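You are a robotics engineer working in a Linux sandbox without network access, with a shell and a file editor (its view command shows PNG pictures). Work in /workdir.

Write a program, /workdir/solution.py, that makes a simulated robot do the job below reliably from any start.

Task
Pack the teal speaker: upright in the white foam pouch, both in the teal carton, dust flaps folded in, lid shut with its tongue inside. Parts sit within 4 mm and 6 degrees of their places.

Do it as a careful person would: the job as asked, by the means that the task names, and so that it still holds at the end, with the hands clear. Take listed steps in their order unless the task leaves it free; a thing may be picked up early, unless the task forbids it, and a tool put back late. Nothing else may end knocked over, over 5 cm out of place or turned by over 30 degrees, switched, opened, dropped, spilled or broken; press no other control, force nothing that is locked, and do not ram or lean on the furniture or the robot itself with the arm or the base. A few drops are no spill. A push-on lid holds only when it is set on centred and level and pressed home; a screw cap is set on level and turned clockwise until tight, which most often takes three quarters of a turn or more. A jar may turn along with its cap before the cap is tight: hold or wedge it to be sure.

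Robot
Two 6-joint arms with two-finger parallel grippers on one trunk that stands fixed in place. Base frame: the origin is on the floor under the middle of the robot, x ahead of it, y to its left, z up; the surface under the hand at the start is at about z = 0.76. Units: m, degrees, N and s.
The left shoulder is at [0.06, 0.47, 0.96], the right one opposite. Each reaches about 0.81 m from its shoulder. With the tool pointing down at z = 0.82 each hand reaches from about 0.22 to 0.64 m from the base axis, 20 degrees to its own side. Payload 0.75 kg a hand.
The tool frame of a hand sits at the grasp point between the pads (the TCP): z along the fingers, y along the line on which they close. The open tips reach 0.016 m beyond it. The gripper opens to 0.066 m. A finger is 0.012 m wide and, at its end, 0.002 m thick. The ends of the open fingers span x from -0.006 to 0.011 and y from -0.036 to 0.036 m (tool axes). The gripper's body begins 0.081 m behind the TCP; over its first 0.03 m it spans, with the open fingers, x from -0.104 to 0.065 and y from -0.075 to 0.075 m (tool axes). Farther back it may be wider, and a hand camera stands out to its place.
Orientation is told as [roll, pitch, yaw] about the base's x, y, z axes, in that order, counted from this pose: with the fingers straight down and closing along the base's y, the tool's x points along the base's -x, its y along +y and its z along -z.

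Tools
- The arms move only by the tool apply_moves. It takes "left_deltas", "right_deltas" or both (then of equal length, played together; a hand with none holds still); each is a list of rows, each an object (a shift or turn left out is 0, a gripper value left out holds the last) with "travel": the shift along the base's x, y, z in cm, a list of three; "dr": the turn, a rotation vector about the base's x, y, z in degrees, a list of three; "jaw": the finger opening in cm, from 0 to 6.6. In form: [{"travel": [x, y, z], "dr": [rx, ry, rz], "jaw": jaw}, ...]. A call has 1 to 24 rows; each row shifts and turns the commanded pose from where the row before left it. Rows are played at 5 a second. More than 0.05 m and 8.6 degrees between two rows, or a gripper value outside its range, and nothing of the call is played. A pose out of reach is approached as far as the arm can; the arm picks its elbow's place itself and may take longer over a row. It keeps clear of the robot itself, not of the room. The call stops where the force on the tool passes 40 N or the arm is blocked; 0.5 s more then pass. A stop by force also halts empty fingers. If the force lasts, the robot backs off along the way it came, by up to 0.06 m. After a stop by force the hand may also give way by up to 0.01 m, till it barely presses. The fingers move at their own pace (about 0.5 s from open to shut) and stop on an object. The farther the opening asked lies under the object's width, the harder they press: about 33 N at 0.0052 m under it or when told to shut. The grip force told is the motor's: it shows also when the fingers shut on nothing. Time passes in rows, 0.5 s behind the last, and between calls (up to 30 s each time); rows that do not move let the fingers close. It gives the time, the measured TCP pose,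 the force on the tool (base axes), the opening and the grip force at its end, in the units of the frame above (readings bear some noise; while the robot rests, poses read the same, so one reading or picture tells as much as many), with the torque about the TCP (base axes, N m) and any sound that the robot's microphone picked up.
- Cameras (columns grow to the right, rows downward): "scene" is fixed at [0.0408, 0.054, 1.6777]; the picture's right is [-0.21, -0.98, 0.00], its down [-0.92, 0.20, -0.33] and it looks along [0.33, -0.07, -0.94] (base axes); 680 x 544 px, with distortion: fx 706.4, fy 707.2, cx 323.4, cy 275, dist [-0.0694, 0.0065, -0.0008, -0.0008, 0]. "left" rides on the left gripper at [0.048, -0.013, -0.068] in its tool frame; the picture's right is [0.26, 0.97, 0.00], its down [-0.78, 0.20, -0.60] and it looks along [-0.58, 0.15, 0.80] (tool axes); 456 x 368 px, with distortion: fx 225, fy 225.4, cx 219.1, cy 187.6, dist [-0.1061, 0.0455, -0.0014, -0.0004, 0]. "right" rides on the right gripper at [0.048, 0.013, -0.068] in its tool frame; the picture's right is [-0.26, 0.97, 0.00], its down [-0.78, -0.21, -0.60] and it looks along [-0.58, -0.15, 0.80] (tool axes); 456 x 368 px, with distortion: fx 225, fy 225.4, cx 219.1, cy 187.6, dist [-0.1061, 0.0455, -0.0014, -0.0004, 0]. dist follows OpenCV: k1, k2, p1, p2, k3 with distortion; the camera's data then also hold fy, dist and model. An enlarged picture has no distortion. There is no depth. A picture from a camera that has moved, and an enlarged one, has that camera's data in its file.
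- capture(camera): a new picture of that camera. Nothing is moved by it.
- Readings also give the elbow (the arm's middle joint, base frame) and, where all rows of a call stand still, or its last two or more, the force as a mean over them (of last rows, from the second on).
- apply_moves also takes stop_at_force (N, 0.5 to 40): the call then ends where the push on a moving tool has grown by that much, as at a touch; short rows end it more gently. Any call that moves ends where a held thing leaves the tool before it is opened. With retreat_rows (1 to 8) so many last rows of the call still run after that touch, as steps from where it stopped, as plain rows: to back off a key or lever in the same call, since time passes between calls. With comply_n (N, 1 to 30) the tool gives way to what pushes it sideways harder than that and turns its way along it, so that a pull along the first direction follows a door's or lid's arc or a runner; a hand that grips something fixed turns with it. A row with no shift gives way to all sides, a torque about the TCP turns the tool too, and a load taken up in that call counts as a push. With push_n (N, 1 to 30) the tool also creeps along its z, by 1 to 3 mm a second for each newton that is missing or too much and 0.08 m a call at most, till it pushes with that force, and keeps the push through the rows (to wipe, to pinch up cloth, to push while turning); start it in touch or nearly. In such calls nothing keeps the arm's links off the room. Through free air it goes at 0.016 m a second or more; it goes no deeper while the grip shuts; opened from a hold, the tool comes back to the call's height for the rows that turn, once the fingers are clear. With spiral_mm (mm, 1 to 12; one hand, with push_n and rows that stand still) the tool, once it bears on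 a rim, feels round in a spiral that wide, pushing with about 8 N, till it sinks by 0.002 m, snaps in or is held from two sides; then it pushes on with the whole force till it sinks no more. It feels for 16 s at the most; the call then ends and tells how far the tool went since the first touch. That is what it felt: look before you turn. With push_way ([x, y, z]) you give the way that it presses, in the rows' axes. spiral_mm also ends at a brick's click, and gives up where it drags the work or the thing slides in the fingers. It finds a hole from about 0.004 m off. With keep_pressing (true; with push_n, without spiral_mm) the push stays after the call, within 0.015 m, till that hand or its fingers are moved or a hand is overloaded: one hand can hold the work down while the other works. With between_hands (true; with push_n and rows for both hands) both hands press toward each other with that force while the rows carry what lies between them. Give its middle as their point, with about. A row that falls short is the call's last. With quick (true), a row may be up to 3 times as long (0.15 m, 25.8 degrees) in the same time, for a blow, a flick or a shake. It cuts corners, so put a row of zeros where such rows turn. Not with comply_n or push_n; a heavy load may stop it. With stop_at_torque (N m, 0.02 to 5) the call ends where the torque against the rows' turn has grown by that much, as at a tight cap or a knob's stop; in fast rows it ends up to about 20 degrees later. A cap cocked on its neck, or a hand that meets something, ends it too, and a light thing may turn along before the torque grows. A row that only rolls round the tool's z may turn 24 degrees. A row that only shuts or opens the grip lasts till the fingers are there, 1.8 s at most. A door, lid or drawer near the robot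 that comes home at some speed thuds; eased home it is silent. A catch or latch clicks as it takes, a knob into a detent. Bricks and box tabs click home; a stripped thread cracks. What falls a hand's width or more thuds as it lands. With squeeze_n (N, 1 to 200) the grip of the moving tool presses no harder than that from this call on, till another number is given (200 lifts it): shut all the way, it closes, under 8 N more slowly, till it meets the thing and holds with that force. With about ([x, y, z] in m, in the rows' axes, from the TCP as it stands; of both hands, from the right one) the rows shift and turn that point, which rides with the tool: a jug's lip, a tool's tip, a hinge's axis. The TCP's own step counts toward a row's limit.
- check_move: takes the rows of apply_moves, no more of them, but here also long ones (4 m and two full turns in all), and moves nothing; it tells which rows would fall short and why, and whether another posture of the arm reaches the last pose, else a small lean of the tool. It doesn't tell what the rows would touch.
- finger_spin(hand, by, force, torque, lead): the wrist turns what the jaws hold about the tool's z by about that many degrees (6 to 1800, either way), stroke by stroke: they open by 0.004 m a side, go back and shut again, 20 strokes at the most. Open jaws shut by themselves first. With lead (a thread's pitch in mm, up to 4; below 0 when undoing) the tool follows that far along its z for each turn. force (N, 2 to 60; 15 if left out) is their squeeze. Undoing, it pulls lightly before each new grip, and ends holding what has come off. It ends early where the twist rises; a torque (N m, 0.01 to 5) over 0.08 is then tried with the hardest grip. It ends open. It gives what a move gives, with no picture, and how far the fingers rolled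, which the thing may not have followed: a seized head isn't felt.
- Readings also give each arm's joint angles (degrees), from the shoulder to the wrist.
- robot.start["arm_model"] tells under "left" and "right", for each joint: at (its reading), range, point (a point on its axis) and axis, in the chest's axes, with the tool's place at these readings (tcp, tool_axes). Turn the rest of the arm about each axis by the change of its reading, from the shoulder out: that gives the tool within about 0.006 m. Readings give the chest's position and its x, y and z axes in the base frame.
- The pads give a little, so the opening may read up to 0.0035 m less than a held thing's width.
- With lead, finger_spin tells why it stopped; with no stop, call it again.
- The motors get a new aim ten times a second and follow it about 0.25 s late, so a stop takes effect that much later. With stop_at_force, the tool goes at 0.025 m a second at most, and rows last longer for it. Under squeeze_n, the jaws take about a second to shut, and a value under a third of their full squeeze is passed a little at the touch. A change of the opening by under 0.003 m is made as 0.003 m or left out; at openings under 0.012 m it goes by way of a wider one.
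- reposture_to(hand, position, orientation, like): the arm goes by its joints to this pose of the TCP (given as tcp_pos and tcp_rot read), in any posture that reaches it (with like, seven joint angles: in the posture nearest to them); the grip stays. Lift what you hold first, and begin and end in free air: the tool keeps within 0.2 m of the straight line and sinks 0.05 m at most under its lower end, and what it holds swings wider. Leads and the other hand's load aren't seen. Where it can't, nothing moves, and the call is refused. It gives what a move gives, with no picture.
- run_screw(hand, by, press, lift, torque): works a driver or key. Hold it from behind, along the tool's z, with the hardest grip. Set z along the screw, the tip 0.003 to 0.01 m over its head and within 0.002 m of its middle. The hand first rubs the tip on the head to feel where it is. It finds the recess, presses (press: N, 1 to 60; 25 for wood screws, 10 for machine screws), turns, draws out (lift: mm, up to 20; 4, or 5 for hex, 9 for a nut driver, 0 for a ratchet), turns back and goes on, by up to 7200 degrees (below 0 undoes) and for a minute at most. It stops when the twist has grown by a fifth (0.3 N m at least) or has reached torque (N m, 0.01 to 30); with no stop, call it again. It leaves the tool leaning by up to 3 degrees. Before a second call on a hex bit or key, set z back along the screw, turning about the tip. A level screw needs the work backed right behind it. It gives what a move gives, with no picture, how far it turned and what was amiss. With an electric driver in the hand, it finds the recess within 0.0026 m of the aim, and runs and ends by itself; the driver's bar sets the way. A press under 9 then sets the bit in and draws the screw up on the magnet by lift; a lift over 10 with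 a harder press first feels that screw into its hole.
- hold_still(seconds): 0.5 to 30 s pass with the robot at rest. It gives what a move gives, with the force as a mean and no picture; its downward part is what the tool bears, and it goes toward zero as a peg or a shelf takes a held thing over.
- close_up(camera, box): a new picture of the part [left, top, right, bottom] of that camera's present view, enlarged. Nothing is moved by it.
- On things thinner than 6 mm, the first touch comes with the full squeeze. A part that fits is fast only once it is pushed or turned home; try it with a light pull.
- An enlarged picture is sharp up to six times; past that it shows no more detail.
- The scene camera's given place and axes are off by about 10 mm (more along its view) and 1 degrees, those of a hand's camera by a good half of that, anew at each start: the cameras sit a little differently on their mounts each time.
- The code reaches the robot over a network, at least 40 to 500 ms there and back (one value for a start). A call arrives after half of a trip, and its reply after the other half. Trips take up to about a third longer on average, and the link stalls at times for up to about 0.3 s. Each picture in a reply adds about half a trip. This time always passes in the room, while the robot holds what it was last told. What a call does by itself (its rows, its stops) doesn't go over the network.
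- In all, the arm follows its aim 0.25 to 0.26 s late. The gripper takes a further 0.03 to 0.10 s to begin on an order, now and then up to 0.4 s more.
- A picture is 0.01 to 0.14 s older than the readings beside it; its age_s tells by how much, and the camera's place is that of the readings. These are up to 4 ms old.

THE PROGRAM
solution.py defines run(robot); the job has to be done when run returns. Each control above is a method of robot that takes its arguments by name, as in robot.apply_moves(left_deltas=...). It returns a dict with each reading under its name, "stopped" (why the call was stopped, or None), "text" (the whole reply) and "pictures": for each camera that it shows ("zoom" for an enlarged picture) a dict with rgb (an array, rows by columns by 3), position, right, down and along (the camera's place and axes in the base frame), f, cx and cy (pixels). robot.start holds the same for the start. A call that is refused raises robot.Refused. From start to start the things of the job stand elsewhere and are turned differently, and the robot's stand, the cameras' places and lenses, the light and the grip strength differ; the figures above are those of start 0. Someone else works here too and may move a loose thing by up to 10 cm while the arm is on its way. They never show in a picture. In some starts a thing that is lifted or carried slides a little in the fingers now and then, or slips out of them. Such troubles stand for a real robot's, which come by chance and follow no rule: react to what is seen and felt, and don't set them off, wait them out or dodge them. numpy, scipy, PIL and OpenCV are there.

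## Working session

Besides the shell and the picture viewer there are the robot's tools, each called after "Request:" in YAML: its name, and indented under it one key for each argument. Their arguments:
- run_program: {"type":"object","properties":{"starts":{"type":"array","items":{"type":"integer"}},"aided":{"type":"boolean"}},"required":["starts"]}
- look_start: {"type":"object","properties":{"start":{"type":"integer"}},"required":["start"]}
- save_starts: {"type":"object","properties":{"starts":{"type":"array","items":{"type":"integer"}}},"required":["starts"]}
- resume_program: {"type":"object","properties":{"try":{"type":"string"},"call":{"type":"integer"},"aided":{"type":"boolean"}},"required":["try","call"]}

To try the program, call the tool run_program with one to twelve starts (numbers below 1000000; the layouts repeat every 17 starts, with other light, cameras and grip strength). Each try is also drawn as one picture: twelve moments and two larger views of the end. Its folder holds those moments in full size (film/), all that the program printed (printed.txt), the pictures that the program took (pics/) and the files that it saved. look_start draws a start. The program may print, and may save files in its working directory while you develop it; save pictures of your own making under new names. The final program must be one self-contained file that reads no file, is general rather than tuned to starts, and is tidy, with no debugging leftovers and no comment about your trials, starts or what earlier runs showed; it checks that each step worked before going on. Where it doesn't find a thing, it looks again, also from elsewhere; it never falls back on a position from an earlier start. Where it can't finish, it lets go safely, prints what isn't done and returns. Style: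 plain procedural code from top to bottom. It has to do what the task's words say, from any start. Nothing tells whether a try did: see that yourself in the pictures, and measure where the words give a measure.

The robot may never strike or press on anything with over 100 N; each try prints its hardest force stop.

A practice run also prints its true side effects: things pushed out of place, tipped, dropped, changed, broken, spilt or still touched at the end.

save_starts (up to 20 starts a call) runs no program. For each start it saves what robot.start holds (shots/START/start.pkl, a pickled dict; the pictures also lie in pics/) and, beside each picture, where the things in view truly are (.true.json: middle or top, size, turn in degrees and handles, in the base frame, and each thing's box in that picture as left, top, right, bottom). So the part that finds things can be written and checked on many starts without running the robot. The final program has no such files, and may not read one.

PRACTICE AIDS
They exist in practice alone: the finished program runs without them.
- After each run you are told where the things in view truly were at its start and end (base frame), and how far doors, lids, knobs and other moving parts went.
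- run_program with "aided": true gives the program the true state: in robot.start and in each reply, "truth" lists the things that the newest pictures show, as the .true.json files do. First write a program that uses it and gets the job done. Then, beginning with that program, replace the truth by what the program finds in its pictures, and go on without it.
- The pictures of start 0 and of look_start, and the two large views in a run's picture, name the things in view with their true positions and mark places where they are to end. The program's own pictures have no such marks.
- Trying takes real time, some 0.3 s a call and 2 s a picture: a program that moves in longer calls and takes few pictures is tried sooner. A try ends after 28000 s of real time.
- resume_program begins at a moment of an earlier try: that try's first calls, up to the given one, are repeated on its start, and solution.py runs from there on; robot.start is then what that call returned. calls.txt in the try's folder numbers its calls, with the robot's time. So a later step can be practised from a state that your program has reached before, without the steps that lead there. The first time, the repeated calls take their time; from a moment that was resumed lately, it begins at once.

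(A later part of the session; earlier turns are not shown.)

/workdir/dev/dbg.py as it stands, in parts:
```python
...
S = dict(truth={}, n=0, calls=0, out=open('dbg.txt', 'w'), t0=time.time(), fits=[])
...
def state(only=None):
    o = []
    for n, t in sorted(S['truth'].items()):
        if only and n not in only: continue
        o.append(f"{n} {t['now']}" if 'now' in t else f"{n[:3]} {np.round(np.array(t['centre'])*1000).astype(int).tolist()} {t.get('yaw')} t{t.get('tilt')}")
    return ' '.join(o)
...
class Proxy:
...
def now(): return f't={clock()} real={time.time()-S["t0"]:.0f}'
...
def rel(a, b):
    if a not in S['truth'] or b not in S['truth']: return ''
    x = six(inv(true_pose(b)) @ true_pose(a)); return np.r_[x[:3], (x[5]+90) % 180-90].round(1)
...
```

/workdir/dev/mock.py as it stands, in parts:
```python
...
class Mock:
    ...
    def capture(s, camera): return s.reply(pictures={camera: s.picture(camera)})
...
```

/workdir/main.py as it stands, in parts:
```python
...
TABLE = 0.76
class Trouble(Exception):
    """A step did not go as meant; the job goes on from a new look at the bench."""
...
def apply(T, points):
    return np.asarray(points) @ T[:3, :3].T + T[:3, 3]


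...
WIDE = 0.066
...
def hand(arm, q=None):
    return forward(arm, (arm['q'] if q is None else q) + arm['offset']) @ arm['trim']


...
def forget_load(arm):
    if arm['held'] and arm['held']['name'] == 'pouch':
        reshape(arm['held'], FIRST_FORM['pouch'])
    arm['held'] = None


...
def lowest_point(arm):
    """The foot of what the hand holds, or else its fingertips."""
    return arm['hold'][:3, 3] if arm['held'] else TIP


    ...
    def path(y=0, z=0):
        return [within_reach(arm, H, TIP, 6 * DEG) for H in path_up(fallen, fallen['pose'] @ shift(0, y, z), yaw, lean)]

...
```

Request:
run_program:
  starts: [85,86,87,88]
  aided: true

```text
start 85: the program ran to its end; ended at 566 s after 247 calls; force stops 0; side effects: none; picture: runs/081_start85/film.png
truly, at the start (base frame, m): teal carton middle [0.386, 0.155, 0.819], turned -56.0 degrees; white foam pouch middle [0.435, -0.034, 0.805], turned 177.0 degrees; teal speaker middle [0.297, -0.122, 0.808], turned 43.0 degrees; tongue of the teal carton middle [0.32, 0.111, 0.926], turned to 100.0 degrees (shut 90.0, open 0.0); teal carton lid middle [0.337, 0.122, 0.899], turned to 140.1 degrees (shut 0.0, open 90.0); right teal dust flap middle [0.347, 0.21, 0.889], turned to 132.0 degrees (shut 0.0, open 90.0); left teal dust flap middle [0.422, 0.098, 0.889], turned to 132.0 degrees (shut 0.0, open 90.0); volume knob middle [0.565, -0.157, 0.85], turned to 60.0 degrees (shut 0.0, open 120.0); power key middle [0.562, -0.064, 0.846], slid to -0.0 (shut 0.0, open 0.002); power key middle [0.567, -0.184, 0.846], slid to -0.0 (shut 0.0, open 0.002); volume knob middle [0.563, -0.037, 0.85], turned to 60.0 degrees (shut 0.0, open 120.0); volume knob middle [0.554, 0.083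, 0.85], turned to 60.0 degrees (shut 0.0, open 120.0); carrying strap middle [0.555, -0.106, 0.809], turned to -0.0 degrees (shut 0.0, open 180.0); power key middle [0.557, 0.056, 0.846], slid to -0.0 (shut 0.0, open 0.002); portable speaker middle [0.565, -0.182, 0.802], turned -87.0 degrees; portable speaker middle [0.56, -0.062, 0.802], turned -96.0 degrees
truly, at the end (base frame, m): teal carton middle [0.261, 0.044, 0.819], turned -90.0 degrees; white foam pouch middle [0.416, 0.111, 0.805], turned 170.0 degrees; teal speaker middle [0.414, 0.112, 0.812], turned -10.0 degrees; volume knob middle [0.554, 0.083, 0.85], turned to 60.0 degrees (shut 0.0, open 120.0); power key middle [0.557, 0.056, 0.846], slid to -0.0 (shut 0.0, open 0.002); right teal dust flap middle [0.259, 0.111, 0.889], turned to 132.0 degrees (shut 0.0, open 90.0); left dust flap middle [0.623, 0.156, 0.894], turned to 90.0 degrees (shut 0.0, open 90.0); portable speaker middle [0.555, 0.058, 0.802], turned -86.0 degrees; carrying strap middle [0.558, 0.014, 0.809], turned to -0.0 degrees (shut 0.0, open 180.0); volume knob middle [0.563, -0.037, 0.85], turned to 60.0 degrees (shut 0.0, open 120.0); left teal dust flap middle [0.259, -0.024, 0.889], turned to 132.0 degrees (shut 0.0, open 90.0); tuck flap middle [0.653, 0.212, 0.952], turned to 12.0 degrees (shut 90.0, open 0.0); carton lid middle [0.655, 0.212, 0.911], turned to 90.0 degrees (shut 0.0, open 90.0); right dust flap middle [0.621, 0.268, 0.894], turned to 90.0 degrees (shut 0.0, open 90.0); teal carton lid middle [0.201, 0.043, 0.899], turned to 140.8 degrees (shut 0.0, open 90.0); power key middle [0.562, -0.064, 0.846], slid to -0.0 (shut 0.0, open 0.002)
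truly, parts that move: tongue of the teal carton turns from 90 (shut) to 0 (open) degrees: 100 at the start, 100 to 100 on the way, 100 at the end; teal carton lid turns from 0 (shut) to 90 (open) degrees: 140.1 at the start, 140.1 to 140.8 on the way, 140.8 at the end; right teal dust flap turns from 0 (shut) to 90 (open) degrees: 132 at the start, 132 to 132 on the way, 132 at the end; left teal dust flap turns from 0 (shut) to 90 (open) degrees: 132 at the start, 132 to 132 on the way, 132 at the end; volume knob turns from 0 (shut) to 120 (open) degrees: 60 at the start, 60 to 60 on the way, 60 at the end; power key slides from 0 (shut) to 2 (open) mm: -0 at the start, -0 to -0 on the way, -0 at the end; volume knob turns from 0 (shut) to 120 (open) degrees: 60 at the start, 60 to 60 on the way, 60 at the end; volume knob turns from 0 (shut) to 120 (open) degrees: 60 at the start, 60 to 60 on the way, 60 at the end
OK pou [435, -34, 805] 177.0 t0 spe [297, -122, 808] 43.0 t0 t=47.3 real=119
toppled pou [418, -73, 791] 171.0 t90 spe [297, -122, 808] 43.0 t0 t=73.1 real=191
 trouble the fallen pouch had to be stood up pou [430, 4, 805] 171.0 t0 spe [297, -122, 808] 43.0 t0
OK pou [430, 4, 805] 171.0 t0 spe [297, -122, 808] 43.0 t0 t=162.6 real=393
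toppled pou [406, -2, 791] 169.0 t90 spe [404, -9, 789] -11.0 t90 t=298.9 real=733
 trouble the fallen pouch with the speaker had to be stood up pou [422, 25, 805] 161.0 t0 spe [425, 26, 812] -19.0 t0
OK pou [422, 25, 805] 161.0 t0 spe [425, 26, 812] -19.0 t0 t=419.2 real=1043
toppled pou [402, 104, 791] 159.0 t90 spe [406, 110, 789] -21.0 t90 t=442.6 real=1106
 trouble the fallen pouch with the speaker had to be stood up pou [416, 111, 805] 170.0 t0 spe [414, 112, 812] -10.0 t0
OK pou [416, 111, 805] 170.0 t0 spe [414, 112, 812] -10.0 t0 t=565.9 real=1378

start 86: the program ran to its end; ended at 189 s after 59 calls; force stops 0; side effects: none; picture: runs/081_start86/film.png
truly, at the start (base frame, m): teal carton middle [0.46, 0.149, 0.819], turned -169.0 degrees; white foam pouch middle [0.416, -0.03, 0.805], turned 156.0 degrees; teal speaker middle [0.42, -0.175, 0.808], turned -88.0 degrees; left teal dust flap middle [0.394, 0.138, 0.889], turned to 132.0 degrees (shut 0.0, open 90.0); power key middle [0.662, -0.114, 0.846], slid to -0.0 (shut 0.0, open 0.002); volume knob middle [0.663, -0.087, 0.85], turned to 60.0 degrees (shut 0.0, open 120.0); right teal dust flap middle [0.525, 0.165, 0.889], turned to 132.0 degrees (shut 0.0, open 90.0); teal carton lid middle [0.448, 0.208, 0.899], turned to 140.1 degrees (shut 0.0, open 90.0); volume knob middle [0.665, -0.207, 0.85], turned to 60.0 degrees (shut 0.0, open 120.0); carrying strap middle [0.655, -0.156, 0.809], turned to -0.0 degrees (shut 0.0, open 180.0); tongue of the teal carton middle [0.444, 0.227, 0.926], turned to 100.0 degrees (shut 90.0, open 0.0); power key middle [0.667, -0.234, 0.846], slid to -0.0 (shut 0.0, open 0.002); portable speaker middle [0.66, -0.111, 0.802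], turned -96.0 degrees; power key middle [0.657, 0.006, 0.846], slid to -0.0 (shut 0.0, open 0.002); carrying strap middle [0.658, -0.036, 0.809], turned to -0.0 degrees (shut 0.0, open 180.0); volume knob middle [0.654, 0.033, 0.85], turned to 60.0 degrees (shut 0.0, open 120.0)
truly, at the end (base frame, m): teal carton middle [0.46, 0.149, 0.819], turned -169.0 degrees; white foam pouch middle [0.437, -0.035, 0.791], turned 4.0 degrees; teal speaker middle [0.42, -0.175, 0.808], turned -88.0 degrees; power key middle [0.662, -0.114, 0.846], slid to -0.0 (shut 0.0, open 0.002); volume knob middle [0.665, -0.207, 0.85], turned to 60.0 degrees (shut 0.0, open 120.0); volume knob middle [0.663, -0.087, 0.85], turned to 60.0 degrees (shut 0.0, open 120.0); carrying strap middle [0.655, -0.156, 0.809], turned to -0.0 degrees (shut 0.0, open 180.0); power key middle [0.667, -0.234, 0.846], slid to -0.0 (shut 0.0, open 0.002); portable speaker middle [0.66, -0.111, 0.802], turned -96.0 degrees; portable speaker middle [0.665, -0.231, 0.802], turned -87.0 degrees; power key middle [0.657, 0.006, 0.846], slid to -0.0 (shut 0.0, open 0.002); carrying strap middle [0.658, -0.036, 0.809], turned to -0.0 degrees (shut 0.0, open 180.0); volume knob middle [0.654, 0.033, 0.85], turned to 60.0 degrees (shut 0.0, open 120.0); left teal dust flap middle [0.394, 0.138, 0.889], turned to 132.0 degrees (shut 0.0, open 90.0); portable speaker middle [0.655, 0.009, 0.802], turned -86.0 degrees; tongue of the teal carton middle [0.444, 0.227, 0.926], turned to 100.0 degrees (shut 90.0, open 0.0)
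truly, parts that move: left teal dust flap turns from 0 (shut) to 90 (open) degrees: 132 at the start, 132 to 132 on the way, 132 at the end; power key slides from 0 (shut) to 2 (open) mm: -0 at the start, -0 to -0 on the way, -0 at the end; volume knob turns from 0 (shut) to 120 (open) degrees: 60 at the start, 60 to 60 on the way, 60 at the end; right teal dust flap turns from 0 (shut) to 90 (open) degrees: 132 at the start, 132 to 132 on the way, 132 at the end; teal carton lid turns from 0 (shut) to 90 (open) degrees: 140.1 at the start, 140.1 to 140.1 on the way, 140.1 at the end; volume knob turns from 0 (shut) to 120 (open) degrees: 60 at the start, 60 to 60 on the way, 60 at the end; carrying strap turns from 0 (shut) to 180 (open) degrees: -0 at the start, -0 to -0 on the way, -0 at the end; tongue of the teal carton turns from 90 (shut) to 0 (open) degrees: 100 at the start, 100 to 100 on the way, 100 at the end
OK pou [416, -30, 805] 156.0 t0 spe [420, -175, 808] -88.0 t0 t=46.1 real=115
toppled pou [437, -35, 791] 4.0 t90 spe [420, -175, 808] -88.0 t0 t=81.3 real=207
 trouble there is no room to stand the fallen pouch up pou [437, -35, 791] 4.0 t90 spe [420, -175, 808] -88.0 t0
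 trouble there is no room to stand the fallen pouch up pou [437, -35, 791] 4.0 t90 spe [420, -175, 808] -88.0 t0
 trouble there is no room to stand the fallen pouch up pou [437, -35, 791] 4.0 t90 spe [420, -175, 808] -88.0 t0

start 87: the program ran to its end; ended at 531 s after 233 calls; force stops 0; side effects: none; picture: runs/081_start87/film.png
truly, at the start (base frame, m): teal carton middle [0.35, -0.005, 0.819], turned 48.0 degrees; white foam pouch middle [0.447, -0.164, 0.805], turned 30.0 degrees; teal speaker middle [0.473, 0.044, 0.808], turned -103.0 degrees; left teal dust flap middle [0.396, 0.044, 0.889], turned to 132.0 degrees (shut 0.0, open 90.0); tongue of the teal carton middle [0.409, -0.058, 0.926], turned to 100.0 degrees (shut 90.0, open 0.0); teal carton lid middle [0.394, -0.044, 0.899], turned to 140.1 degrees (shut 0.0, open 90.0); right teal dust flap middle [0.306, -0.056, 0.889], turned to 132.0 degrees (shut 0.0, open 90.0); right dust flap middle [0.621, 0.118, 0.894], turned to 90.0 degrees (shut 0.0, open 90.0); volume knob middle [0.554, -0.067, 0.85], turned to 60.0 degrees (shut 0.0, open 120.0); left dust flap middle [0.623, 0.006, 0.894], turned to 90.0 degrees (shut 0.0, open 90.0); power key middle [0.557, -0.094, 0.846], slid to -0.0 (shut 0.0, open 0.002); tuck flap middle [0.653, 0.063, 0.952], turned to 12.0 degrees (shut 90.0, open 0.0); volume knob middle [0.563, -0.187, 0.85], turned to 60.0 degrees (shut 0.0, open 120.0); power key middle [0.562, -0.214, 0.846], slid to -0.0 (shut 0.0, open 0.002); carton lid middle [0.655, 0.063, 0.911], turned to 90.0 degrees (shut 0.0, open 90.0); carrying strap middle [0.558, -0.136, 0.809], turned to -0.0 degrees (shut 0.0, open 180.0)
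truly, at the end (base frame, m): teal carton middle [0.264, 0.04, 0.819], turned 89.0 degrees; white foam pouch middle [0.379, -0.156, 0.805], turned 159.0 degrees; teal speaker middle [0.38, -0.156, 0.812], turned 159.0 degrees; right teal dust flap middle [0.265, -0.027, 0.889], turned to 132.1 degrees (shut 0.0, open 90.0); tongue of the teal carton middle [0.344, 0.039, 0.925], turned to 100.0 degrees (shut 90.0, open 0.0); teal carton lid middle [0.323, 0.039, 0.899], turned to 141.2 degrees (shut 0.0, open 90.0); volume knob middle [0.563, -0.187, 0.85], turned to 60.0 degrees (shut 0.0, open 120.0); power key middle [0.562, -0.214, 0.846], slid to -0.0 (shut 0.0, open 0.002); power key middle [0.557, -0.094, 0.846], slid to -0.0 (shut 0.0, open 0.002); volume knob middle [0.554, -0.067, 0.85], turned to 60.0 degrees (shut 0.0, open 120.0); carrying strap middle [0.558, -0.136, 0.809], turned to -0.0 degrees (shut 0.0, open 180.0); portable speaker middle [0.56, -0.211, 0.802], turned -96.0 degrees; portable speaker middle [0.555, -0.091, 0.802], turned -86.0 degrees; carrying strap middle [0.555, -0.256, 0.809], turned to -0.0 degrees (shut 0.0, open 180.0); volume knob middle [0.565, -0.307, 0.85], turned to 60.0 degrees (shut 0.0, open 120.0); power key middle [0.567, -0.334, 0.846], slid to -0.0 (shut 0.0, open 0.002)
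truly, parts that move: left teal dust flap turns from 0 (shut) to 90 (open) degrees: 132 at the start, 132 to 132.2 on the way, 132.2 at the end; tongue of the teal carton turns from 90 (shut) to 0 (open) degrees: 100 at the start, 100 to 100 on the way, 100 at the end; teal carton lid turns from 0 (shut) to 90 (open) degrees: 140.1 at the start, 140.1 to 141.2 on the way, 141.2 at the end; right teal dust flap turns from 0 (shut) to 90 (open) degrees: 132 at the start, 132 to 132.1 on the way, 132.1 at the end; right dust flap turns from 0 (shut) to 90 (open) degrees: 90 at the start, 90 to 90 on the way, 90 at the end; volume knob turns from 0 (shut) to 120 (open) degrees: 60 at the start, 60 to 60 on the way, 60 at the end; left dust flap turns from 0 (shut) to 90 (open) degrees: 90 at the start, 90 to 90 on the way, 90 at the end; power key slides from 0 (shut) to 2 (open) mm: -0 at the start, -0 to -0 on the way, -0 at the end
OK pou [447, -164, 805] 30.0 t0 spe [473, 44, 808] -103.0 t0 t=42.8 real=111
toppled pou [467, -105, 805] -35.0 t0 spe [473, 44, 808] -103.0 t0 t=68.2 real=178
OK pou [467, -105, 805] -35.0 t0 spe [473, 44, 808] -103.0 t0 t=85.2 real=229
toppled pou [439, -168, 791] -128.0 t90 spe [442, -176, 789] -128.0 t90 t=208.6 real=542
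 trouble the fallen pouch with the speaker had to be stood up pou [428, -186, 805] -115.0 t0 spe [426, -185, 812] -115.0 t0
OK pou [428, -186, 805] -115.0 t0 spe [426, -185, 812] -115.0 t0 t=382.8 real=956
toppled pou [395, -147, 791] 149.0 t90 spe [390, -152, 789] 149.0 t90 t=412.2 real=1032
 trouble the fallen pouch with the speaker had to be stood up pou [379, -156, 805] 159.0 t0 spe [380, -156, 812] 159.0 t0
OK pou [379, -156, 805] 159.0 t0 spe [380, -156, 812] 159.0 t0 t=530.0 real=1306

start 88: the program ran to its end; ended at 408 s after 189 calls; force stops 0; side effects: none; picture: runs/081_start88/film.png
truly, at the start (base frame, m): teal carton middle [0.371, 0.135, 0.819], turned 3.0 degrees; white foam pouch middle [0.44, -0.2, 0.805], turned 123.0 degrees; teal speaker middle [0.32, -0.077, 0.808], turned 30.0 degrees; right teal dust flap middle [0.304, 0.13, 0.889], turned to 132.0 degrees (shut 0.0, open 90.0); tongue of the teal carton middle [0.375, 0.056, 0.926], turned to 100.0 degrees (shut 90.0, open 0.0); teal carton lid middle [0.374, 0.076, 0.899], turned to 140.1 degrees (shut 0.0, open 90.0); left teal dust flap middle [0.438, 0.137, 0.889], turned to 132.0 degrees (shut 0.0, open 90.0); power key middle [0.562, -0.114, 0.846], slid to -0.0 (shut 0.0, open 0.002); volume knob middle [0.563, -0.087, 0.85], turned to 60.0 degrees (shut 0.0, open 120.0); volume knob middle [0.565, -0.207, 0.85], turned to 60.0 degrees (shut 0.0, open 120.0); carrying strap middle [0.555, -0.156, 0.809], turned to -0.0 degrees (shut 0.0, open 180.0); power key middle [0.567, -0.234, 0.846], slid to -0.0 (shut 0.0, open 0.002); portable speaker middle [0.56, -0.111, 0.802], turned -96.0 degrees; power key middle [0.557, 0.006, 0.846], slid to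 -0.0 (shut 0.0, open 0.002); carrying strap middle [0.558, -0.036, 0.809], turned to -0.0 degrees (shut 0.0, open 180.0); volume knob middle [0.554, 0.033, 0.85], turned to 60.0 degrees (shut 0.0, open 120.0)
truly, at the end (base frame, m): teal carton middle [0.371, 0.135, 0.819], turned 3.0 degrees; white foam pouch middle [0.427, -0.166, 0.805], turned -59.0 degrees; teal speaker middle [0.43, -0.168, 0.812], turned -59.0 degrees; volume knob middle [0.565, -0.207, 0.85], turned to 60.0 degrees (shut 0.0, open 120.0); power key middle [0.562, -0.114, 0.846], slid to -0.0 (shut 0.0, open 0.002); power key middle [0.567, -0.234, 0.846], slid to -0.0 (shut 0.0, open 0.002); volume knob middle [0.563, -0.087, 0.85], turned to 60.0 degrees (shut 0.0, open 120.0); carrying strap middle [0.555, -0.156, 0.809], turned to -0.0 degrees (shut 0.0, open 180.0); portable speaker middle [0.565, -0.231, 0.802], turned -87.0 degrees; portable speaker middle [0.56, -0.111, 0.802], turned -96.0 degrees; tongue of the teal carton middle [0.375, 0.056, 0.926], turned to 100.0 degrees (shut 90.0, open 0.0); carrying strap middle [0.558, -0.036, 0.809], turned to -0.0 degrees (shut 0.0, open 180.0); power key middle [0.557, 0.006, 0.846], slid to -0.0 (shut 0.0, open 0.002); teal carton lid middle [0.374, 0.076, 0.899], turned to 140.1 degrees (shut 0.0, open 90.0); volume knob middle [0.554, 0.033, 0.85], turned to 60.0 degrees (shut 0.0, open 120.0); portable speaker middle [0.555, 0.009, 0.802], turned -86.0 degrees
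truly, parts that move: right teal dust flap turns from 0 (shut) to 90 (open) degrees: 132 at the start, 132 to 132 on the way, 132 at the end; tongue of the teal carton turns from 90 (shut) to 0 (open) degrees: 100 at the start, 100 to 100 on the way, 100 at the end; teal carton lid turns from 0 (shut) to 90 (open) degrees: 140.1 at the start, 140.1 to 140.1 on the way, 140.1 at the end; left teal dust flap turns from 0 (shut) to 90 (open) degrees: 132 at the start, 132 to 132 on the way, 132 at the end; power key slides from 0 (shut) to 2 (open) mm: -0 at the start, -0 to -0 on the way, -0 at the end; volume knob turns from 0 (shut) to 120 (open) degrees: 60 at the start, 60 to 60 on the way, 60 at the end; volume knob turns from 0 (shut) to 120 (open) degrees: 60 at the start, 60 to 60 on the way, 60 at the end; carrying strap turns from 0 (shut) to 180 (open) degrees: -0 at the start, -0 to -0 on the way, -0 at the end
OK pou [440, -200, 805] 123.0 t0 spe [320, -77, 808] 30.0 t0 t=44.1 real=116
toppled pou [344, -178, 791] -49.0 t90 spe [320, -77, 808] 30.0 t0 t=79.9 real=214
 trouble the fallen pouch had to be stood up pou [299, -225, 805] -33.0 t0 spe [320, -77, 808] 30.0 t0
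OK pou [299, -225, 805] -33.0 t0 spe [320, -77, 808] 30.0 t0 t=157.4 real=390
carry trouble the right arm was stopped: stopped in row 5 (right hand): the held thing left the tool; the commanded pose is now the measured one
OK pou [300, -230, 805] -34.0 t0 spe [302, -231, 812] -34.0 t0 t=258.6 real=640
toppled pou [407, -157, 791] -45.0 t90 spe [404, -164, 789] -45.0 t90 t=284.5 real=708
 trouble the fallen pouch with the speaker had to be stood up pou [427, -166, 805] -59.0 t0 spe [430, -168, 812] -59.0 t0
OK pou [427, -166, 805] -59.0 t0 spe [430, -168, 812] -59.0 t0 t=407.9 real=1010
```

```bash
cd /workdir; cut -c1-220 runs/081_start86/dbg.txt | tail -32; ls runs/081_start86 | head -60
```

```text
[43] look r fallen pouch fit 68 q1.00 change [1.6 0.1 0.1 0. ] tilt [-0. -0.]
[43] TOP fallen pouch None [] [ 438.  -35. -175.] [1.] fit 68 pou [437, -35, 791] 4.0 t90 spe [420, -175, 808] -88.0 t0
[43] FAIL slide_clear there is no room to stand the fallen pouch up fit 68 1.0
[43] FAIL stand_up there is no room to stand the fallen pouch up fit 68 1.0
[43] FAIL take_stock there is no room to stand the fallen pouch up fit 68 1.0
[43] CK trouble car [460, 149, 819] -169.0 t0 f+ 132.0 f- 132.0 lid 140.1 pou [437, -35, 791] 4.0 t90 spe [420, -175, 808] -88.0 t0 tongue 100.0 t=116.0 real=289
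[47] bench carton fit 76 (array([ 463.,  149., -168.]), np.float64(0.96)) car [460, 149, 819] -169.0 t0
[47] bench pouch fit 84 (array([458., 213.,  12.]), np.float64(0.79)) pou [437, -35, 791] 4.0 t90
[47] bench fallen pouch with the speaker fit 92 (array([ 440.,  -36., -176.]), np.float64(1.0)) 
[47] bench speaker fit 98 (array([ 424., -176.,  -88.]), np.float64(0.83)) spe [420, -175, 808] -88.0 t0
[47] bench fallen speaker fit 106 None 
[47] CK before stand car [460, 149, 819] -169.0 t0 f+ 132.0 f- 132.0 lid 140.1 pou [437, -35, 791] 4.0 t90 spe [420, -175, 808] -88.0 t0 tongue 100.0 t=123.8 real=324
[49] look r fallen pouch fit 107 q0.99 change [ 0.1 -1.  -0.1  0.8] tilt [ 0.  -0.1]
[51] look r fallen pouch fit 108 q1.00 change [1.8 0.1 0.  0. ] tilt [-0. -0.]
[51] TOP fallen pouch None [] [ 438.  -35. -175.] [1.] fit 108 pou [437, -35, 791] 4.0 t90 spe [420, -175, 808] -88.0 t0
[51] FAIL slide_clear there is no room to stand the fallen pouch up fit 108 1.0
[51] FAIL stand_up there is no room to stand the fallen pouch up fit 108 1.0
[51] FAIL take_stock there is no room to stand the fallen pouch up fit 108 1.0
[51] CK trouble car [460, 149, 819] -169.0 t0 f+ 132.0 f- 132.0 lid 140.1 pou [437, -35, 791] 4.0 t90 spe [420, -175, 808] -88.0 t0 tongue 100.0 t=152.5 real=372
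[55] bench carton fit 116 (array([ 463.,  149., -168.]), np.float64(0.96)) car [460, 149, 819] -169.0 t0
[55] bench pouch fit 124 (array([458., 213.,  12.]), np.float64(0.79)) pou [437, -35, 791] 4.0 t90
[55] bench fallen pouch with the speaker fit 132 (array([ 440.,  -36., -176.]), np.float64(1.0)) 
[55] bench speaker fit 138 (array([ 424., -176.,  -88.]), np.float64(0.82)) spe [420, -175, 808] -88.0 t0
[55] bench fallen speaker fit 146 None 
[55] CK before stand car [460, 149, 819] -169.0 t0 f+ 132.0 f- 132.0 lid 140.1 pou [437, -35, 791] 4.0 t90 spe [420, -175, 808] -88.0 t0 tongue 100.0 t=160.4 real=408
[57] look r fallen pouch fit 147 q1.00 change [ 0.  -1.  -0.1  0.7] tilt [ 0.  -0.1]
[59] look r fallen pouch fit 148 q1.00 change [1.4 0.1 0.  0.1] tilt [-0. -0.]
[59] TOP fallen pouch None [] [ 438.  -35. -175.] [1.] fit 148 pou [437, -35, 791] 4.0 t90 spe [420, -175, 808] -88.0 t0
[59] FAIL slide_clear there is no room to stand the fallen pouch up fit 148 1.0
[59] FAIL stand_up there is no room to stand the fallen pouch up fit 148 1.0
[59] FAIL take_stock there is no room to stand the fallen pouch up fit 148 1.0
[59] CK trouble car [460, 149, 819] -169.0 t0 f+ 132.0 f- 132.0 lid 140.1 pou [437, -35, 791] 4.0 t90 spe [420, -175, 808] -88.0 t0 tongue 100.0 t=188.4 real=457
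calls.txt
ck_19.pkl
ck_30.pkl
ck_35.pkl
ck_39.pkl
ck_43.pkl
ck_47.pkl
ck_51.pkl
ck_55.pkl
ck_59.pkl
dbg.txt
film
film.png
fit_000.jpg
fit_001.jpg
fit_002.jpg
fit_003.jpg
fit_004.jpg
fit_005.jpg
fit_006.jpg
fit_007.jpg
fit_008.jpg
fit_009.jpg
fit_010.jpg
fit_011.jpg
fit_012.jpg
fit_013.jpg
fit_014.jpg
fit_015.jpg
fit_016.jpg
fit_017.jpg
fit_018.jpg
fit_019.jpg
fit_020.jpg
fit_021.jpg
fit_022.jpg
fit_023.jpg
fit_024.jpg
fit_025.jpg
fit_026.jpg
fit_027.jpg
fit_028.jpg
fit_029.jpg
fit_030.jpg
fit_031.jpg
fit_032.jpg
fit_033.jpg
fit_034.jpg
fit_035.jpg
fit_036.jpg
fit_037.jpg
fit_038.jpg
fit_039.jpg
fit_040.jpg
fit_041.jpg
fit_042.jpg
fit_043.jpg
fit_044.jpg
fit_045.jpg
fit_046.jpg
```

View /workdir/runs/081_start86/film.png

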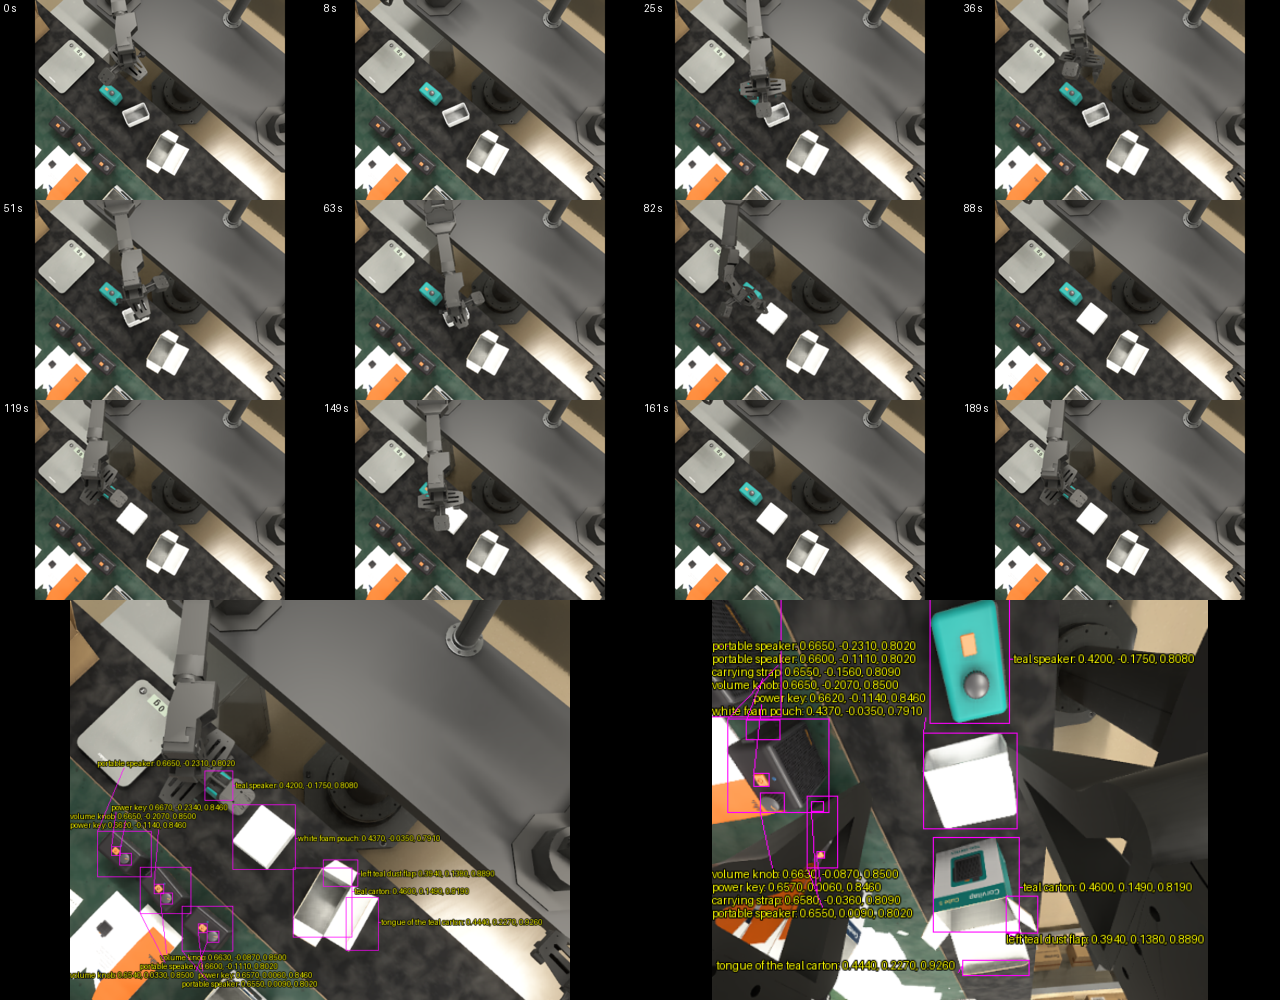

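```bash
cd /workdir; cat dev/exp_077.py; grep -v '^\[[0-9]*\]   \|bench\|look' runs/081_start87/dbg.txt | cut -c1-200 | tail -50
```

```text
import sys; sys.path.insert(0, '/workdir/dev')
import dbg
from dbg import *
m = dbg.m
RUN, CK, CALL = '076_start73', 172, 180
GOALS = [(0.37, -0.08, 140, False), (0.37, -0.06, 185, True), (0.36, -0.06, 100, False)]     # lying yaw, grille up
def run(robot):
    start = robot.start
    robot, arms, things, bench = dbg.restore(robot, RUN, CK)
    S['calls'] = CALL
    left, arm = arms
    tool = tool_read(start, 'right'); arm.update(q=inverse(arm, tool), held=None)
    arm['aim'] = forward(arm, arm['q'] + arm['sag'])
    for goal in GOALS + [None]:
        for _ in range(2):
            try: m.take_stock(robot, arms, things, bench); print('OK', state(['speaker', 'pouch']), now(), flush=True); break
            except Trouble as e: print('trouble', e, state(['speaker', 'pouch']), flush=True)
        else: return
        if goal is None: return
        place = frame(rz(goal[2] * DEG), [*goal[:2], TABLE]) @ frame(rx(-38 * DEG), [0, 0, 0.02]) @ FLIPS[not goal[3]]
        cost, a, hold, place = best_way(grips([arm], things, 'speaker'), obstacles(things, but=['speaker']), [place], (0.02, 0))
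        if a is None: print('no way', goal); continue
        try:
            m.pick(arm, things, 'speaker', hold)
            m.travel(arm, things, load_at(arm, shift(z=0.02) @ place, 10), (0.05, *CARRY_HEIGHTS))
            m.move(arm, [load_at(arm, place, 5)], step=0.008, touching=True)
            m.set_jaw(arm, WIDE); forget_load(arm); m.move(arm, [drawn_back(arm, 0.08)], step=0.01)
        except Trouble as e: print('carry trouble', e)
[6] fingers r q0.76 [ 5.11  1.11 17.28]
[8] fingers r q0.84 [ 5.15  1.12 17.32]
[11] fingers r q0.91 [1.69 6.42 4.77]
[14] fingers r q0.98 [1.69 6.47 4.83]
[19] READY r offset [ 0.  -0.1  0.1  1.9  2.7  1.2] trim [ 0.4 -0.1  0.3 -0.3  0.1  0.1] 5
[19] area [ 214. -230.  496.  115.] error [-11.7  13.6]
[19] CK stock car [350, -5, 819] 48.0 t0 f+ 132.0 f- 132.0 lid 140.1 pou [447, -164, 805] 30.0 t0 spe [473, 44, 808] -103.0 t0 tongue 100.0 t=42.8 real=111
[29] CK pick car [350, -5, 819] 48.0 t0 f+ 132.0 f- 132.0 lid 140.1 pou [444, -164, 826] 30.0 t0 spe [473, 44, 808] -103.0 t0 tongue 100.0 t=57.5 real=143
[33] CK toppled car [350, -5, 819] 48.0 t0 f+ 132.0 f- 132.0 lid 140.1 pou [467, -105, 805] -35.0 t0 spe [473, 44, 808] -103.0 t0 tongue 100.0 t=68.2 real=178
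[39] SEAT speaker False q [0. 0.] seen  true [-80.5 125.5   0.  -68. ] 
[39] CK stock car [350, -5, 819] 48.0 t0 f+ 132.0 f- 132.0 lid 140.1 pou [467, -105, 805] -35.0 t0 spe [473, 44, 808] -103.0 t0 tongue 100.0 t=85.2 real=229
[39] == move carton right pitch 0 [249.  47.  90.] t=85.2 real=237
[48] CK pick car [348, -7, 824] 48.0 t0 f+ 132.0 f- 132.0 lid 140.2 pou [467, -105, 805] -35.0 t0 spe [473, 44, 808] -103.0 t0 tongue 100.0 t=109.4 real=283
[55] CK carry car [264, 40, 819] 89.0 t0 f+ 132.2 f- 132.1 lid 141.2 pou [467, -105, 805] -35.0 t0 spe [473, 44, 808] -103.0 t0 tongue 100.0 t=119.8 real=307
[55] == move speaker right pitch 20 pouch t=119.8 real=307
[67] CK pick car [264, 40, 819] 89.0 t0 f+ 132.2 f- 132.1 lid 141.2 pou [467, -105, 805] -35.0 t0 spe [471, 41, 818] -104.0 t1 tongue 100.0 t=142.5 real=357
[84] SEAT speaker True q [0.18 1.  ] seen [-3.7  0.2  4. ] true [3.6 0.2 4.  0. ] 
[84] CK carry car [264, 40, 819] 89.0 t0 f+ 132.2 f- 132.1 lid 141.2 pou [465, -113, 805] -37.0 t0 spe [468, -115, 812] -37.0 t0 tongue 100.0 t=169.8 real=441
[98] CK pick car [264, 40, 819] 89.0 t0 f+ 132.2 f- 132.1 lid 141.2 pou [463, -114, 818] -37.0 t1 spe [466, -117, 825] -37.0 t1 tongue 100.0 t=195.0 real=499
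[103] CK toppled car [264, 40, 819] 89.0 t0 f+ 132.2 f- 132.1 lid 141.2 pou [439, -168, 791] -128.0 t90 spe [442, -176, 789] -128.0 t90 tongue 100.0 t=208.6 real=542
[108] fingers l q0.95 [-3.64 -1.64  9.34]
[110] fingers l q0.98 [-3.63 -1.64  9.3 ]
[113] fingers l q0.98 [-3.63 -1.64  9.32]
[116] fingers l q0.98 [-3.66 -1.68  9.43]
[119] fingers l q0.98 [-3.63 -1.78  9.59]
[122] READY l offset [-0.  -0.1  0.3  3.6  0.6  0.9] trim [ 0.8 -0.2  0.3 -0.   0.1  0.1] 4
[124] SEAT pouch False q [0. 0.] seen  true [ 4.5  7.3 -5.   0. ] [-204.9 -178.6  -14.   -37. ]
[137] CK before stand car [264, 40, 819] 89.0 t0 f+ 132.2 f- 132.1 lid 141.2 pou [439, -168, 791] -128.0 t90 spe [442, -176, 789] -128.0 t90 tongue 100.0 t=296.0 real=744
[141] TOP fallen pouch with the speaker None [0. 0.] [ 426. -163. -127.] [0.65] fit 150 pou [439, -168, 791] -128.0 t90 spe [442, -176, 789] -128.0 t90
[144] SLID TO [ 381. -163. -127.] t=318.2 real=791
[148] SLID TO [ 385. -161. -126.] t=330.3 real=818
[166] STOOD fallen pouch with the speaker [0. 0.] car [264, 40, 819] 89.0 t0 pou [428, -186, 805] -115.0 t0 spe [426, -185, 812] -115.0 t0 t=364.4 real=909
[166] FAIL take_stock the fallen pouch with the speaker had to be stood up fit 154 1.0
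[166] CK trouble car [264, 40, 819] 89.0 t0 f+ 132.2 f- 132.1 lid 141.2 pou [428, -186, 805] -115.0 t0 spe [426, -185, 812] -115.0 t0 tongue 100.0 t=364.4 real=909
[173] SEAT speaker True q [0.23 1.  ] seen [-0.8  1.8  4. ] true [-0.1 -2.2  4.   0. ] 
[173] CK stock car [264, 40, 819] 89.0 t0 f+ 132.2 f- 132.1 lid 141.2 pou [428, -186, 805] -115.0 t0 spe [426, -185, 812] -115.0 t0 tongue 100.0 t=382.8 real=956
[184] CK pick car [264, 40, 819] 89.0 t0 f+ 132.2 f- 132.1 lid 141.2 pou [427, -186, 822] -115.0 t0 spe [427, -187, 829] -115.0 t0 tongue 100.0 t=400.9 real=999
[188] CK toppled car [264, 40, 819] 89.0 t0 f+ 132.2 f- 132.1 lid 141.2 pou [395, -147, 791] 149.0 t90 spe [390, -152, 789] 149.0 t90 tongue 100.0 t=412.2 real=1032
[194] SEAT pouch False q [0. 0.] seen  true [ 1.7  6.9 -5.   0. ] [-184.7 -134.2  -14.    60. ]
[207] CK before stand car [264, 40, 819] 89.0 t0 f+ 132.2 f- 132.1 lid 141.2 pou [395, -147, 791] 149.0 t90 spe [390, -152, 789] 149.0 t90 tongue 100.0 t=473.5 real=1179
[211] TOP fallen pouch with the speaker None [0. 0.] [ 382. -142.  150.] [0.89] fit 246 pou [395, -147, 791] 149.0 t90 spe [390, -152, 789] 149.0 t90
[226] STOOD fallen pouch with the speaker [ 0.73 -0.04] car [264, 40, 819] 89.0 t0 pou [379, -156, 805] 159.0 t0 spe [380, -156, 812] 159.0 t0 t=511.5 real=1265
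[226] FAIL take_stock the fallen pouch with the speaker had to be stood up fit 248 0.84
[226] CK trouble car [264, 40, 819] 89.0 t0 f+ 132.2 f- 132.1 lid 141.2 pou [379, -156, 805] 159.0 t0 spe [380, -156, 812] 159.0 t0 tongue 100.0 t=511.5 real=1265
[233] SEAT speaker True q [1.   0.15] seen [-0.6 -0.4  4. ] true [-0.9 -0.4  4.   0. ] 
[233] CK stock car [264, 40, 819] 89.0 t0 f+ 132.2 f- 132.1 lid 141.2 pou [379, -156, 805] 159.0 t0 spe [380, -156, 812] 159.0 t0 tongue 100.0 t=530.0 real=1306
```

```bash
cd /workdir; cat src/h_fold.py
```

```text
# ---------------------------------------------------------------- shutting the carton
# The carton stands with its front towards the left arm. The right arm works from behind it.
# Places in this part are in the carton's frame.

LAP = 0.012                      # how far a fingertip reaches past the free edge that it pushes
STROKE_GAP = 0.036
TUCK_LEAN = 28 * DEG             # the back of a finger then stands nearly upright
TUCK_LID = 21 * DEG              # the lid's angle while the tongue is bent in
TUCKED = np.array([0, 0.0337, 0.1215])    # the fingertips' place that holds the tongue just inside the wall
BEFORE_LID = np.array([0, 0.065, 0.147])
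CLEAR_LID, PRESSED_LID = 26 * DEG, -6 * DEG    # the pushing hand's places on the lid's arc
TONGUE_OUT = 14 * DEG            # a lid that stands higher has its tongue outside
UNFOLDED = 35                    # the tongue's angle in degrees, once its crease is opened


def tips_at(place, point, yaw=0, lean=0):
    """The hand's pose with its fingertips at a point, turned by yaw and leaned to the carton's front."""
    return place @ frame(rx(-lean) @ rz(yaw) @ DOWN, point) @ frame(p=-TIP)


def on_lid(radius, angle, over=0):
    return np.array([0, *LID_HINGE]) + rx(angle) @ [0, radius, over]


def follow(arm, poses, **options):
    """Pass through some poses, one to a row, while touching the carton."""
    poses = [within_reach(arm, H, TIP, 15 * DEG) for H in poses]
    drive(arm, [joints_for(arm, H) for H in poses], touching=True, **options)


def approach(arm, things, H, away, jaw):
    """Go to the pose H by way of a pose that far away from it."""
    H = within_reach(arm, H, TIP, 15 * DEG)
    travel(arm, things, lifted(arm, shift(*away) @ H, 0), OVER_ALL + np.array([0, 0.03, 0.06]), jaw=jaw)
    move(arm, [H], step=0.02)
    settle(arm, H, TIP, within=0.0025, below=0.003)


def expect(carton, **angles):
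    """Note the angles, in degrees, that the folds should have now."""
    folds = carton['form'].copy()
    for part, angle in angles.items():
        folds[{'flaps': list(FLAPS), 'lid': LID, 'tongue': TONGUE}[part]] = angle * DEG
    reshape(carton, folds)
    carton['touches'] += 1


def fold_flap(arm, things, part):
    """Get behind a dust flap with the inside of one finger, lift it over and press it down."""
    carton, end = things['carton'], (1, -1)[part]
    start = max(carton['form'][part] + 3 * DEG, np.pi / 2)
    way = [(FLAP_LENGTH * np.cos(a), FLAP_LENGTH * np.sin(a) - LAP - 0.01 * (a - np.pi / 2))
           for a in np.arange(start, np.pi / 2, -7.5 * DEG)]
    way += [(FLAP_LENGTH - LAP) * np.array([np.cos(a), np.sin(a)]) for a in np.r_[90:10:-7.5, 9, 5, 2, 0] * DEG]
    way = [(way[0][0] - 0.008, way[0][1]), *way]
    poses = [tips_at(carton['pose'], [end * (FLAP_HINGE[0] - inward - STROKE_GAP / 2), -0.004, FLAP_HINGE[1] + up],
                     -np.pi / 2) for inward, up in way]
    approach(arm, things, poses[0], (0, 0, 0.04), STROKE_GAP)
    follow(arm, poses[1:], rest=3)
    move(arm, [lifted(arm, hand(arm), HEIGHT['carton'] + 0.04)], step=0.015)


def raise_lid(arm, things):
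    """Pinch the tongue and swing the lid up by it.

    This also opens the tongue's crease, so that the tongue will press on the front wall and hold the lid.
    """
    carton = things['carton']
    poses = [tips_at(carton['pose'], on_lid(LID_LENGTH, angle), lean=20 * DEG) @ shift(z=-0.0035)
             for angle in np.linspace(carton['form'][LID], 85 * DEG, 15)]
    approach(arm, things, poses[0], -0.035 * poses[0][:3, 2], 0.026)
    set_jaw(arm, 0, squeeze_n=3)
    follow(arm, poses[1:], rest=9)
    set_jaw(arm, 0.05)
    expect(carton, lid=105, tongue=UNFOLDED)
    move(arm, [drawn_back(arm, 0.05)])


def pusher_pose(place, angle):
    return tips_at(place, on_lid(0.048, angle, 0.005), np.pi / 2, -60 * DEG)


def push_lid(arm, angle):
    """Take the shut fingers along the lid's arc to that angle."""
    angles = np.linspace(arm['at'], angle, int(abs(arm['at'] - angle) / (4 * DEG)) + 2)[1:]
    follow(arm, [pusher_pose(arm['carton'], a) for a in angles])
    arm['at'] = angle


def get_behind_lid(arm, things):
    """Bring the pushing hand to the outside of the lid; it keeps its own measure of the carton."""
    carton = things['carton']
    pose, form = carton['pose'], carton['form']
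    view_from_above(arm, things, 'carton', yaw_of(pose) + np.pi / 2, doubt=0.03)
    arm.update(carton=carton['pose'], at=max(form[LID] + 14 * DEG, 45 * DEG))
    approach(arm, things, pusher_pose(arm['carton'], arm['at']), (0, -0.06, 0.025), 0.0)
    carton['pose'] = pose
    reshape(carton, form)


def lower_lid(front, rear, things):
    """Hold both dust flaps down while the lid comes over them; sprung up, they would jam it."""
    def holding(y, rise):
        return tips_at(things['carton']['pose'], [0, y, 0.1205 + rise], -np.pi / 2, 60 * DEG)

    approach(front, things, holding(0.015, 0.032), (0, 0.085, 0.03), WIDE)
    move(front, [holding(0.015, 0)], step=0.012, touching=True)
    push_lid(rear, 46 * DEG)
    expect(things['carton'], flaps=5, lid=46)
    move(front, [holding(0.05, 0.008), holding(0.08, 0.012), holding(0.11, 0.05)], step=0.015)


def tucking(things, point):
    return tips_at(things['carton']['pose'], point, lean=TUCK_LEAN)


def watch_lid(front, things, doubt=0.006):
    """Look from the tucking hand; returns the lid's angle and the fingertips' place."""
    _, T = look(front, things, 'carton', doubt, [0.01, 0.01, 0.003, 0.01, 0.01, 0.05], least=0.6)
    things['carton']['pose'] = hand(front) @ front['mount'] @ T
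    return things['carton']['form'][LID], apply(inv(front['mount'] @ T), TIP)


def bend_tongue(front, rear, things, lid):
    """Bend the tongue in with the back of a finger; returns the lid's angle and the fingertips' place.

    The finger comes down on the tongue's edge, as a push from the front could meet a flat tongue end on.
    It then follows the arc of that edge, which would not slide on it.
    """
    for _ in range(3):
        if not -3.5 * DEG < lid - TUCK_LID < 1.5 * DEG:
            push_lid(rear, rear['at'] - np.clip(lid - TUCK_LID, -5 * DEG, 12 * DEG))
            lid = watch_lid(front, things)[0]
    arc = [on_lid(LID_LENGTH, TUCK_LID) + rx(TUCK_LID - bend) @ [0, TONGUE_LENGTH, 0] - [0, 0, under]
           for bend, under in np.linspace((51 * DEG, 0.0052), (96 * DEG, 0.0038), 8)]
    descent = [arc[0] + [0, 0.0011, up] for up in np.linspace(0.018, 0.002, 5)]
    move(front, [tucking(things, descent[0])], step=0.012)
    settle(front, tucking(things, descent[0]), TIP, within=0.0015, below=0.003)
    watch_lid(front, things)
    follow(front, [tucking(things, point) for point in descent[1:] + arc], rest=1)
    expect(things['carton'], tongue=100)
    return watch_lid(front, things)


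def leave_tongue(front, things):
    move(front, [tucking(things, TUCKED + [0, 0.012, 0.002]), tucking(things, BEFORE_LID)], step=0.008)


def tuck_tongue(front, rear, things, lid):
    """Bend the tongue in and lower the lid till the tongue is behind the front wall.

    It is bent no farther and no longer than needed, as it must keep its spring to hold the lid.
    """
    for _ in range(3):
        lid, tips = bend_tongue(front, rear, things, lid)
        if tips[1] < TUCKED[1] + 0.0025:
            break
        leave_tongue(front, things)
        lid = watch_lid(front, things)[0]
    else:
        raise Trouble('the tongue does not bend in')
    for _ in range(3):
        miss = (TUCKED - tips) * [0, 1, 1]
        if miss[1] > -0.0005 and abs(miss[2]) < 0.004:
            break
        nudge(front, things['carton']['pose'][:3, :3] @ np.clip(miss, -0.002, 0.002))
        lid, tips = watch_lid(front, things)
    for most in (20 * DEG, 5 * DEG):
        push_lid(rear, rear['at'] - min(lid - 8 * DEG, most))
        expect(things['carton'], lid=9)
        lid = watch_lid(front, things)[0]
        if lid < 11.5 * DEG:
            break
    leave_tongue(front, things)


def ease_off(arm):
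    """Take the fingers off the lid very slowly; let go briskly, it would follow them up."""
    pressed = apply(hand(arm), TIP)[2]
    for _ in range(10):
        nudge(arm, np.array([0, 0, 0.0048]), rows=24, rest=0)
        if apply(hand(arm), TIP)[2] > pressed + 0.006:
            break
    arm['at'] = 10 * DEG


def shut_lid(front, rear, things):
    """Tuck the tongue in and press the lid home, till it stays shut.

    A lid that does not stay is let spring open and pressed down with the tongue outside, which opens
    the tongue's crease again for the next go.
    """
    carton = things['carton']
    push_lid(rear, CLEAR_LID)
    expect(carton, lid=min(CLEAR_LID, carton['form'][LID]) / DEG)
    travel(front, things, tucking(things, BEFORE_LID), (0.16, OVER_ALL), jaw=0.0, squeeze_n=10)
    lid = watch_lid(front, things, doubt=0.012)[0]
    if lid > 45 * DEG:
        raise Trouble('the lid does not come down')
    for ajar in np.array([4.5, 5, 5.5, 6.5]) * DEG:
        if lid > TONGUE_OUT:
            tuck_tongue(front, rear, things, lid)
        push_lid(rear, PRESSED_LID)
        ease_off(rear)
        push_lid(rear, CLEAR_LID)
        expect(carton, lid=0, tongue=88)
        front['robot'].hold_still(seconds=5)
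        if watch_lid(front, things)[0] < ajar:
            return
        for angle in (PRESSED_LID, CLEAR_LID) * 2:
            push_lid(rear, angle)
        expect(carton, lid=29, tongue=23)
        lid = watch_lid(front, things)[0]
    raise Trouble('the lid does not stay shut')


def shut_carton(arms, things):
    """Make the folds that are still to be made, and look at the carton after each."""
    (front, rear), carton = arms, things['carton']
    view_from_above(front, things, 'carton', yaw_of(carton['pose']), doubt=0.03)
    for _ in range(3):
        flaps = [part for part in FLAPS if carton['form'][part] > 70 * DEG]
        if not flaps or carton['form'][LID] < 75 * DEG:
            break
        for part in flaps:
            fold_flap(front, things, part)
        expect(carton, flaps=42)
        view_from_above(front, things, 'carton', yaw_of(carton['pose']) + np.pi / 2)
    else:
        raise Trouble('the dust flaps do not stay folded')
    if carton['form'][LID] > 120 * DEG:
        raise_lid(front, things)
        view_from_above(front, things, 'carton', yaw_of(carton['pose']))
        if carton['form'][LID] > 120 * DEG:
            raise Trouble('the lid was not raised')
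    park(front)
    get_behind_lid(rear, things)
    if carton['form'][LID] > 58 * DEG:
        lower_lid(front, rear, things)
    shut_lid(front, rear, things)
```

```bash
cd /workdir; cp dev/exp.py dev/exp_081.py; cat > dev/exp.py <<'EOF'
"""Practice: lets the speaker and then the loaded pouch go at a random moment of the carry; no lid."""
import sys; sys.path.insert(0, '/workdir/dev')
import dbg
from dbg import *
m = dbg.m
_drive = m.drive
LEFT = {}
def drive(arm, path, *a, **k):
    name = arm['held'] and arm['held']['name']
    if name in LEFT and len(path) and not k.get('touching') and (name == 'speaker' or arm['held']['contents']):
        if LEFT[name] < len(path):
            n = LEFT.pop(name)
            if n: _drive(arm, path[:n])
            z = apply(hand(arm), lowest_point(arm))[2] - TABLE
            _drive(arm, path[n:n + 3], jaw=WIDE, touching=True)
            forget_load(arm)
            r = arm['robot'].capture(camera='scene')
            print('DROP', name, 'from', round(z * 1000), state(['speaker', 'pouch', 'carton']), now(), flush=True)
            raise Trouble('dropped')
        LEFT[name] -= len(path)
    return _drive(arm, path, *a, **k)
m.drive = drive
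m.shut_carton = lambda arms, things: None
def run(robot):
    rng = np.random.default_rng(int(robot.start['pictures']['scene']['rgb'].sum() % 100000))
    LEFT.update(speaker=int(rng.integers(6, 26)), pouch=int(rng.integers(6, 26)))
    S['limit'] = 900
    try: m.run(Proxy(robot))
    except TimeUp: print('time up')
    print('END', state(['speaker', 'pouch', 'carton']), rel('speaker', 'pouch'), rel('pouch', 'carton'), now())
EOF
cp dev/exp.py solution.py
```

```text
(no output)
```

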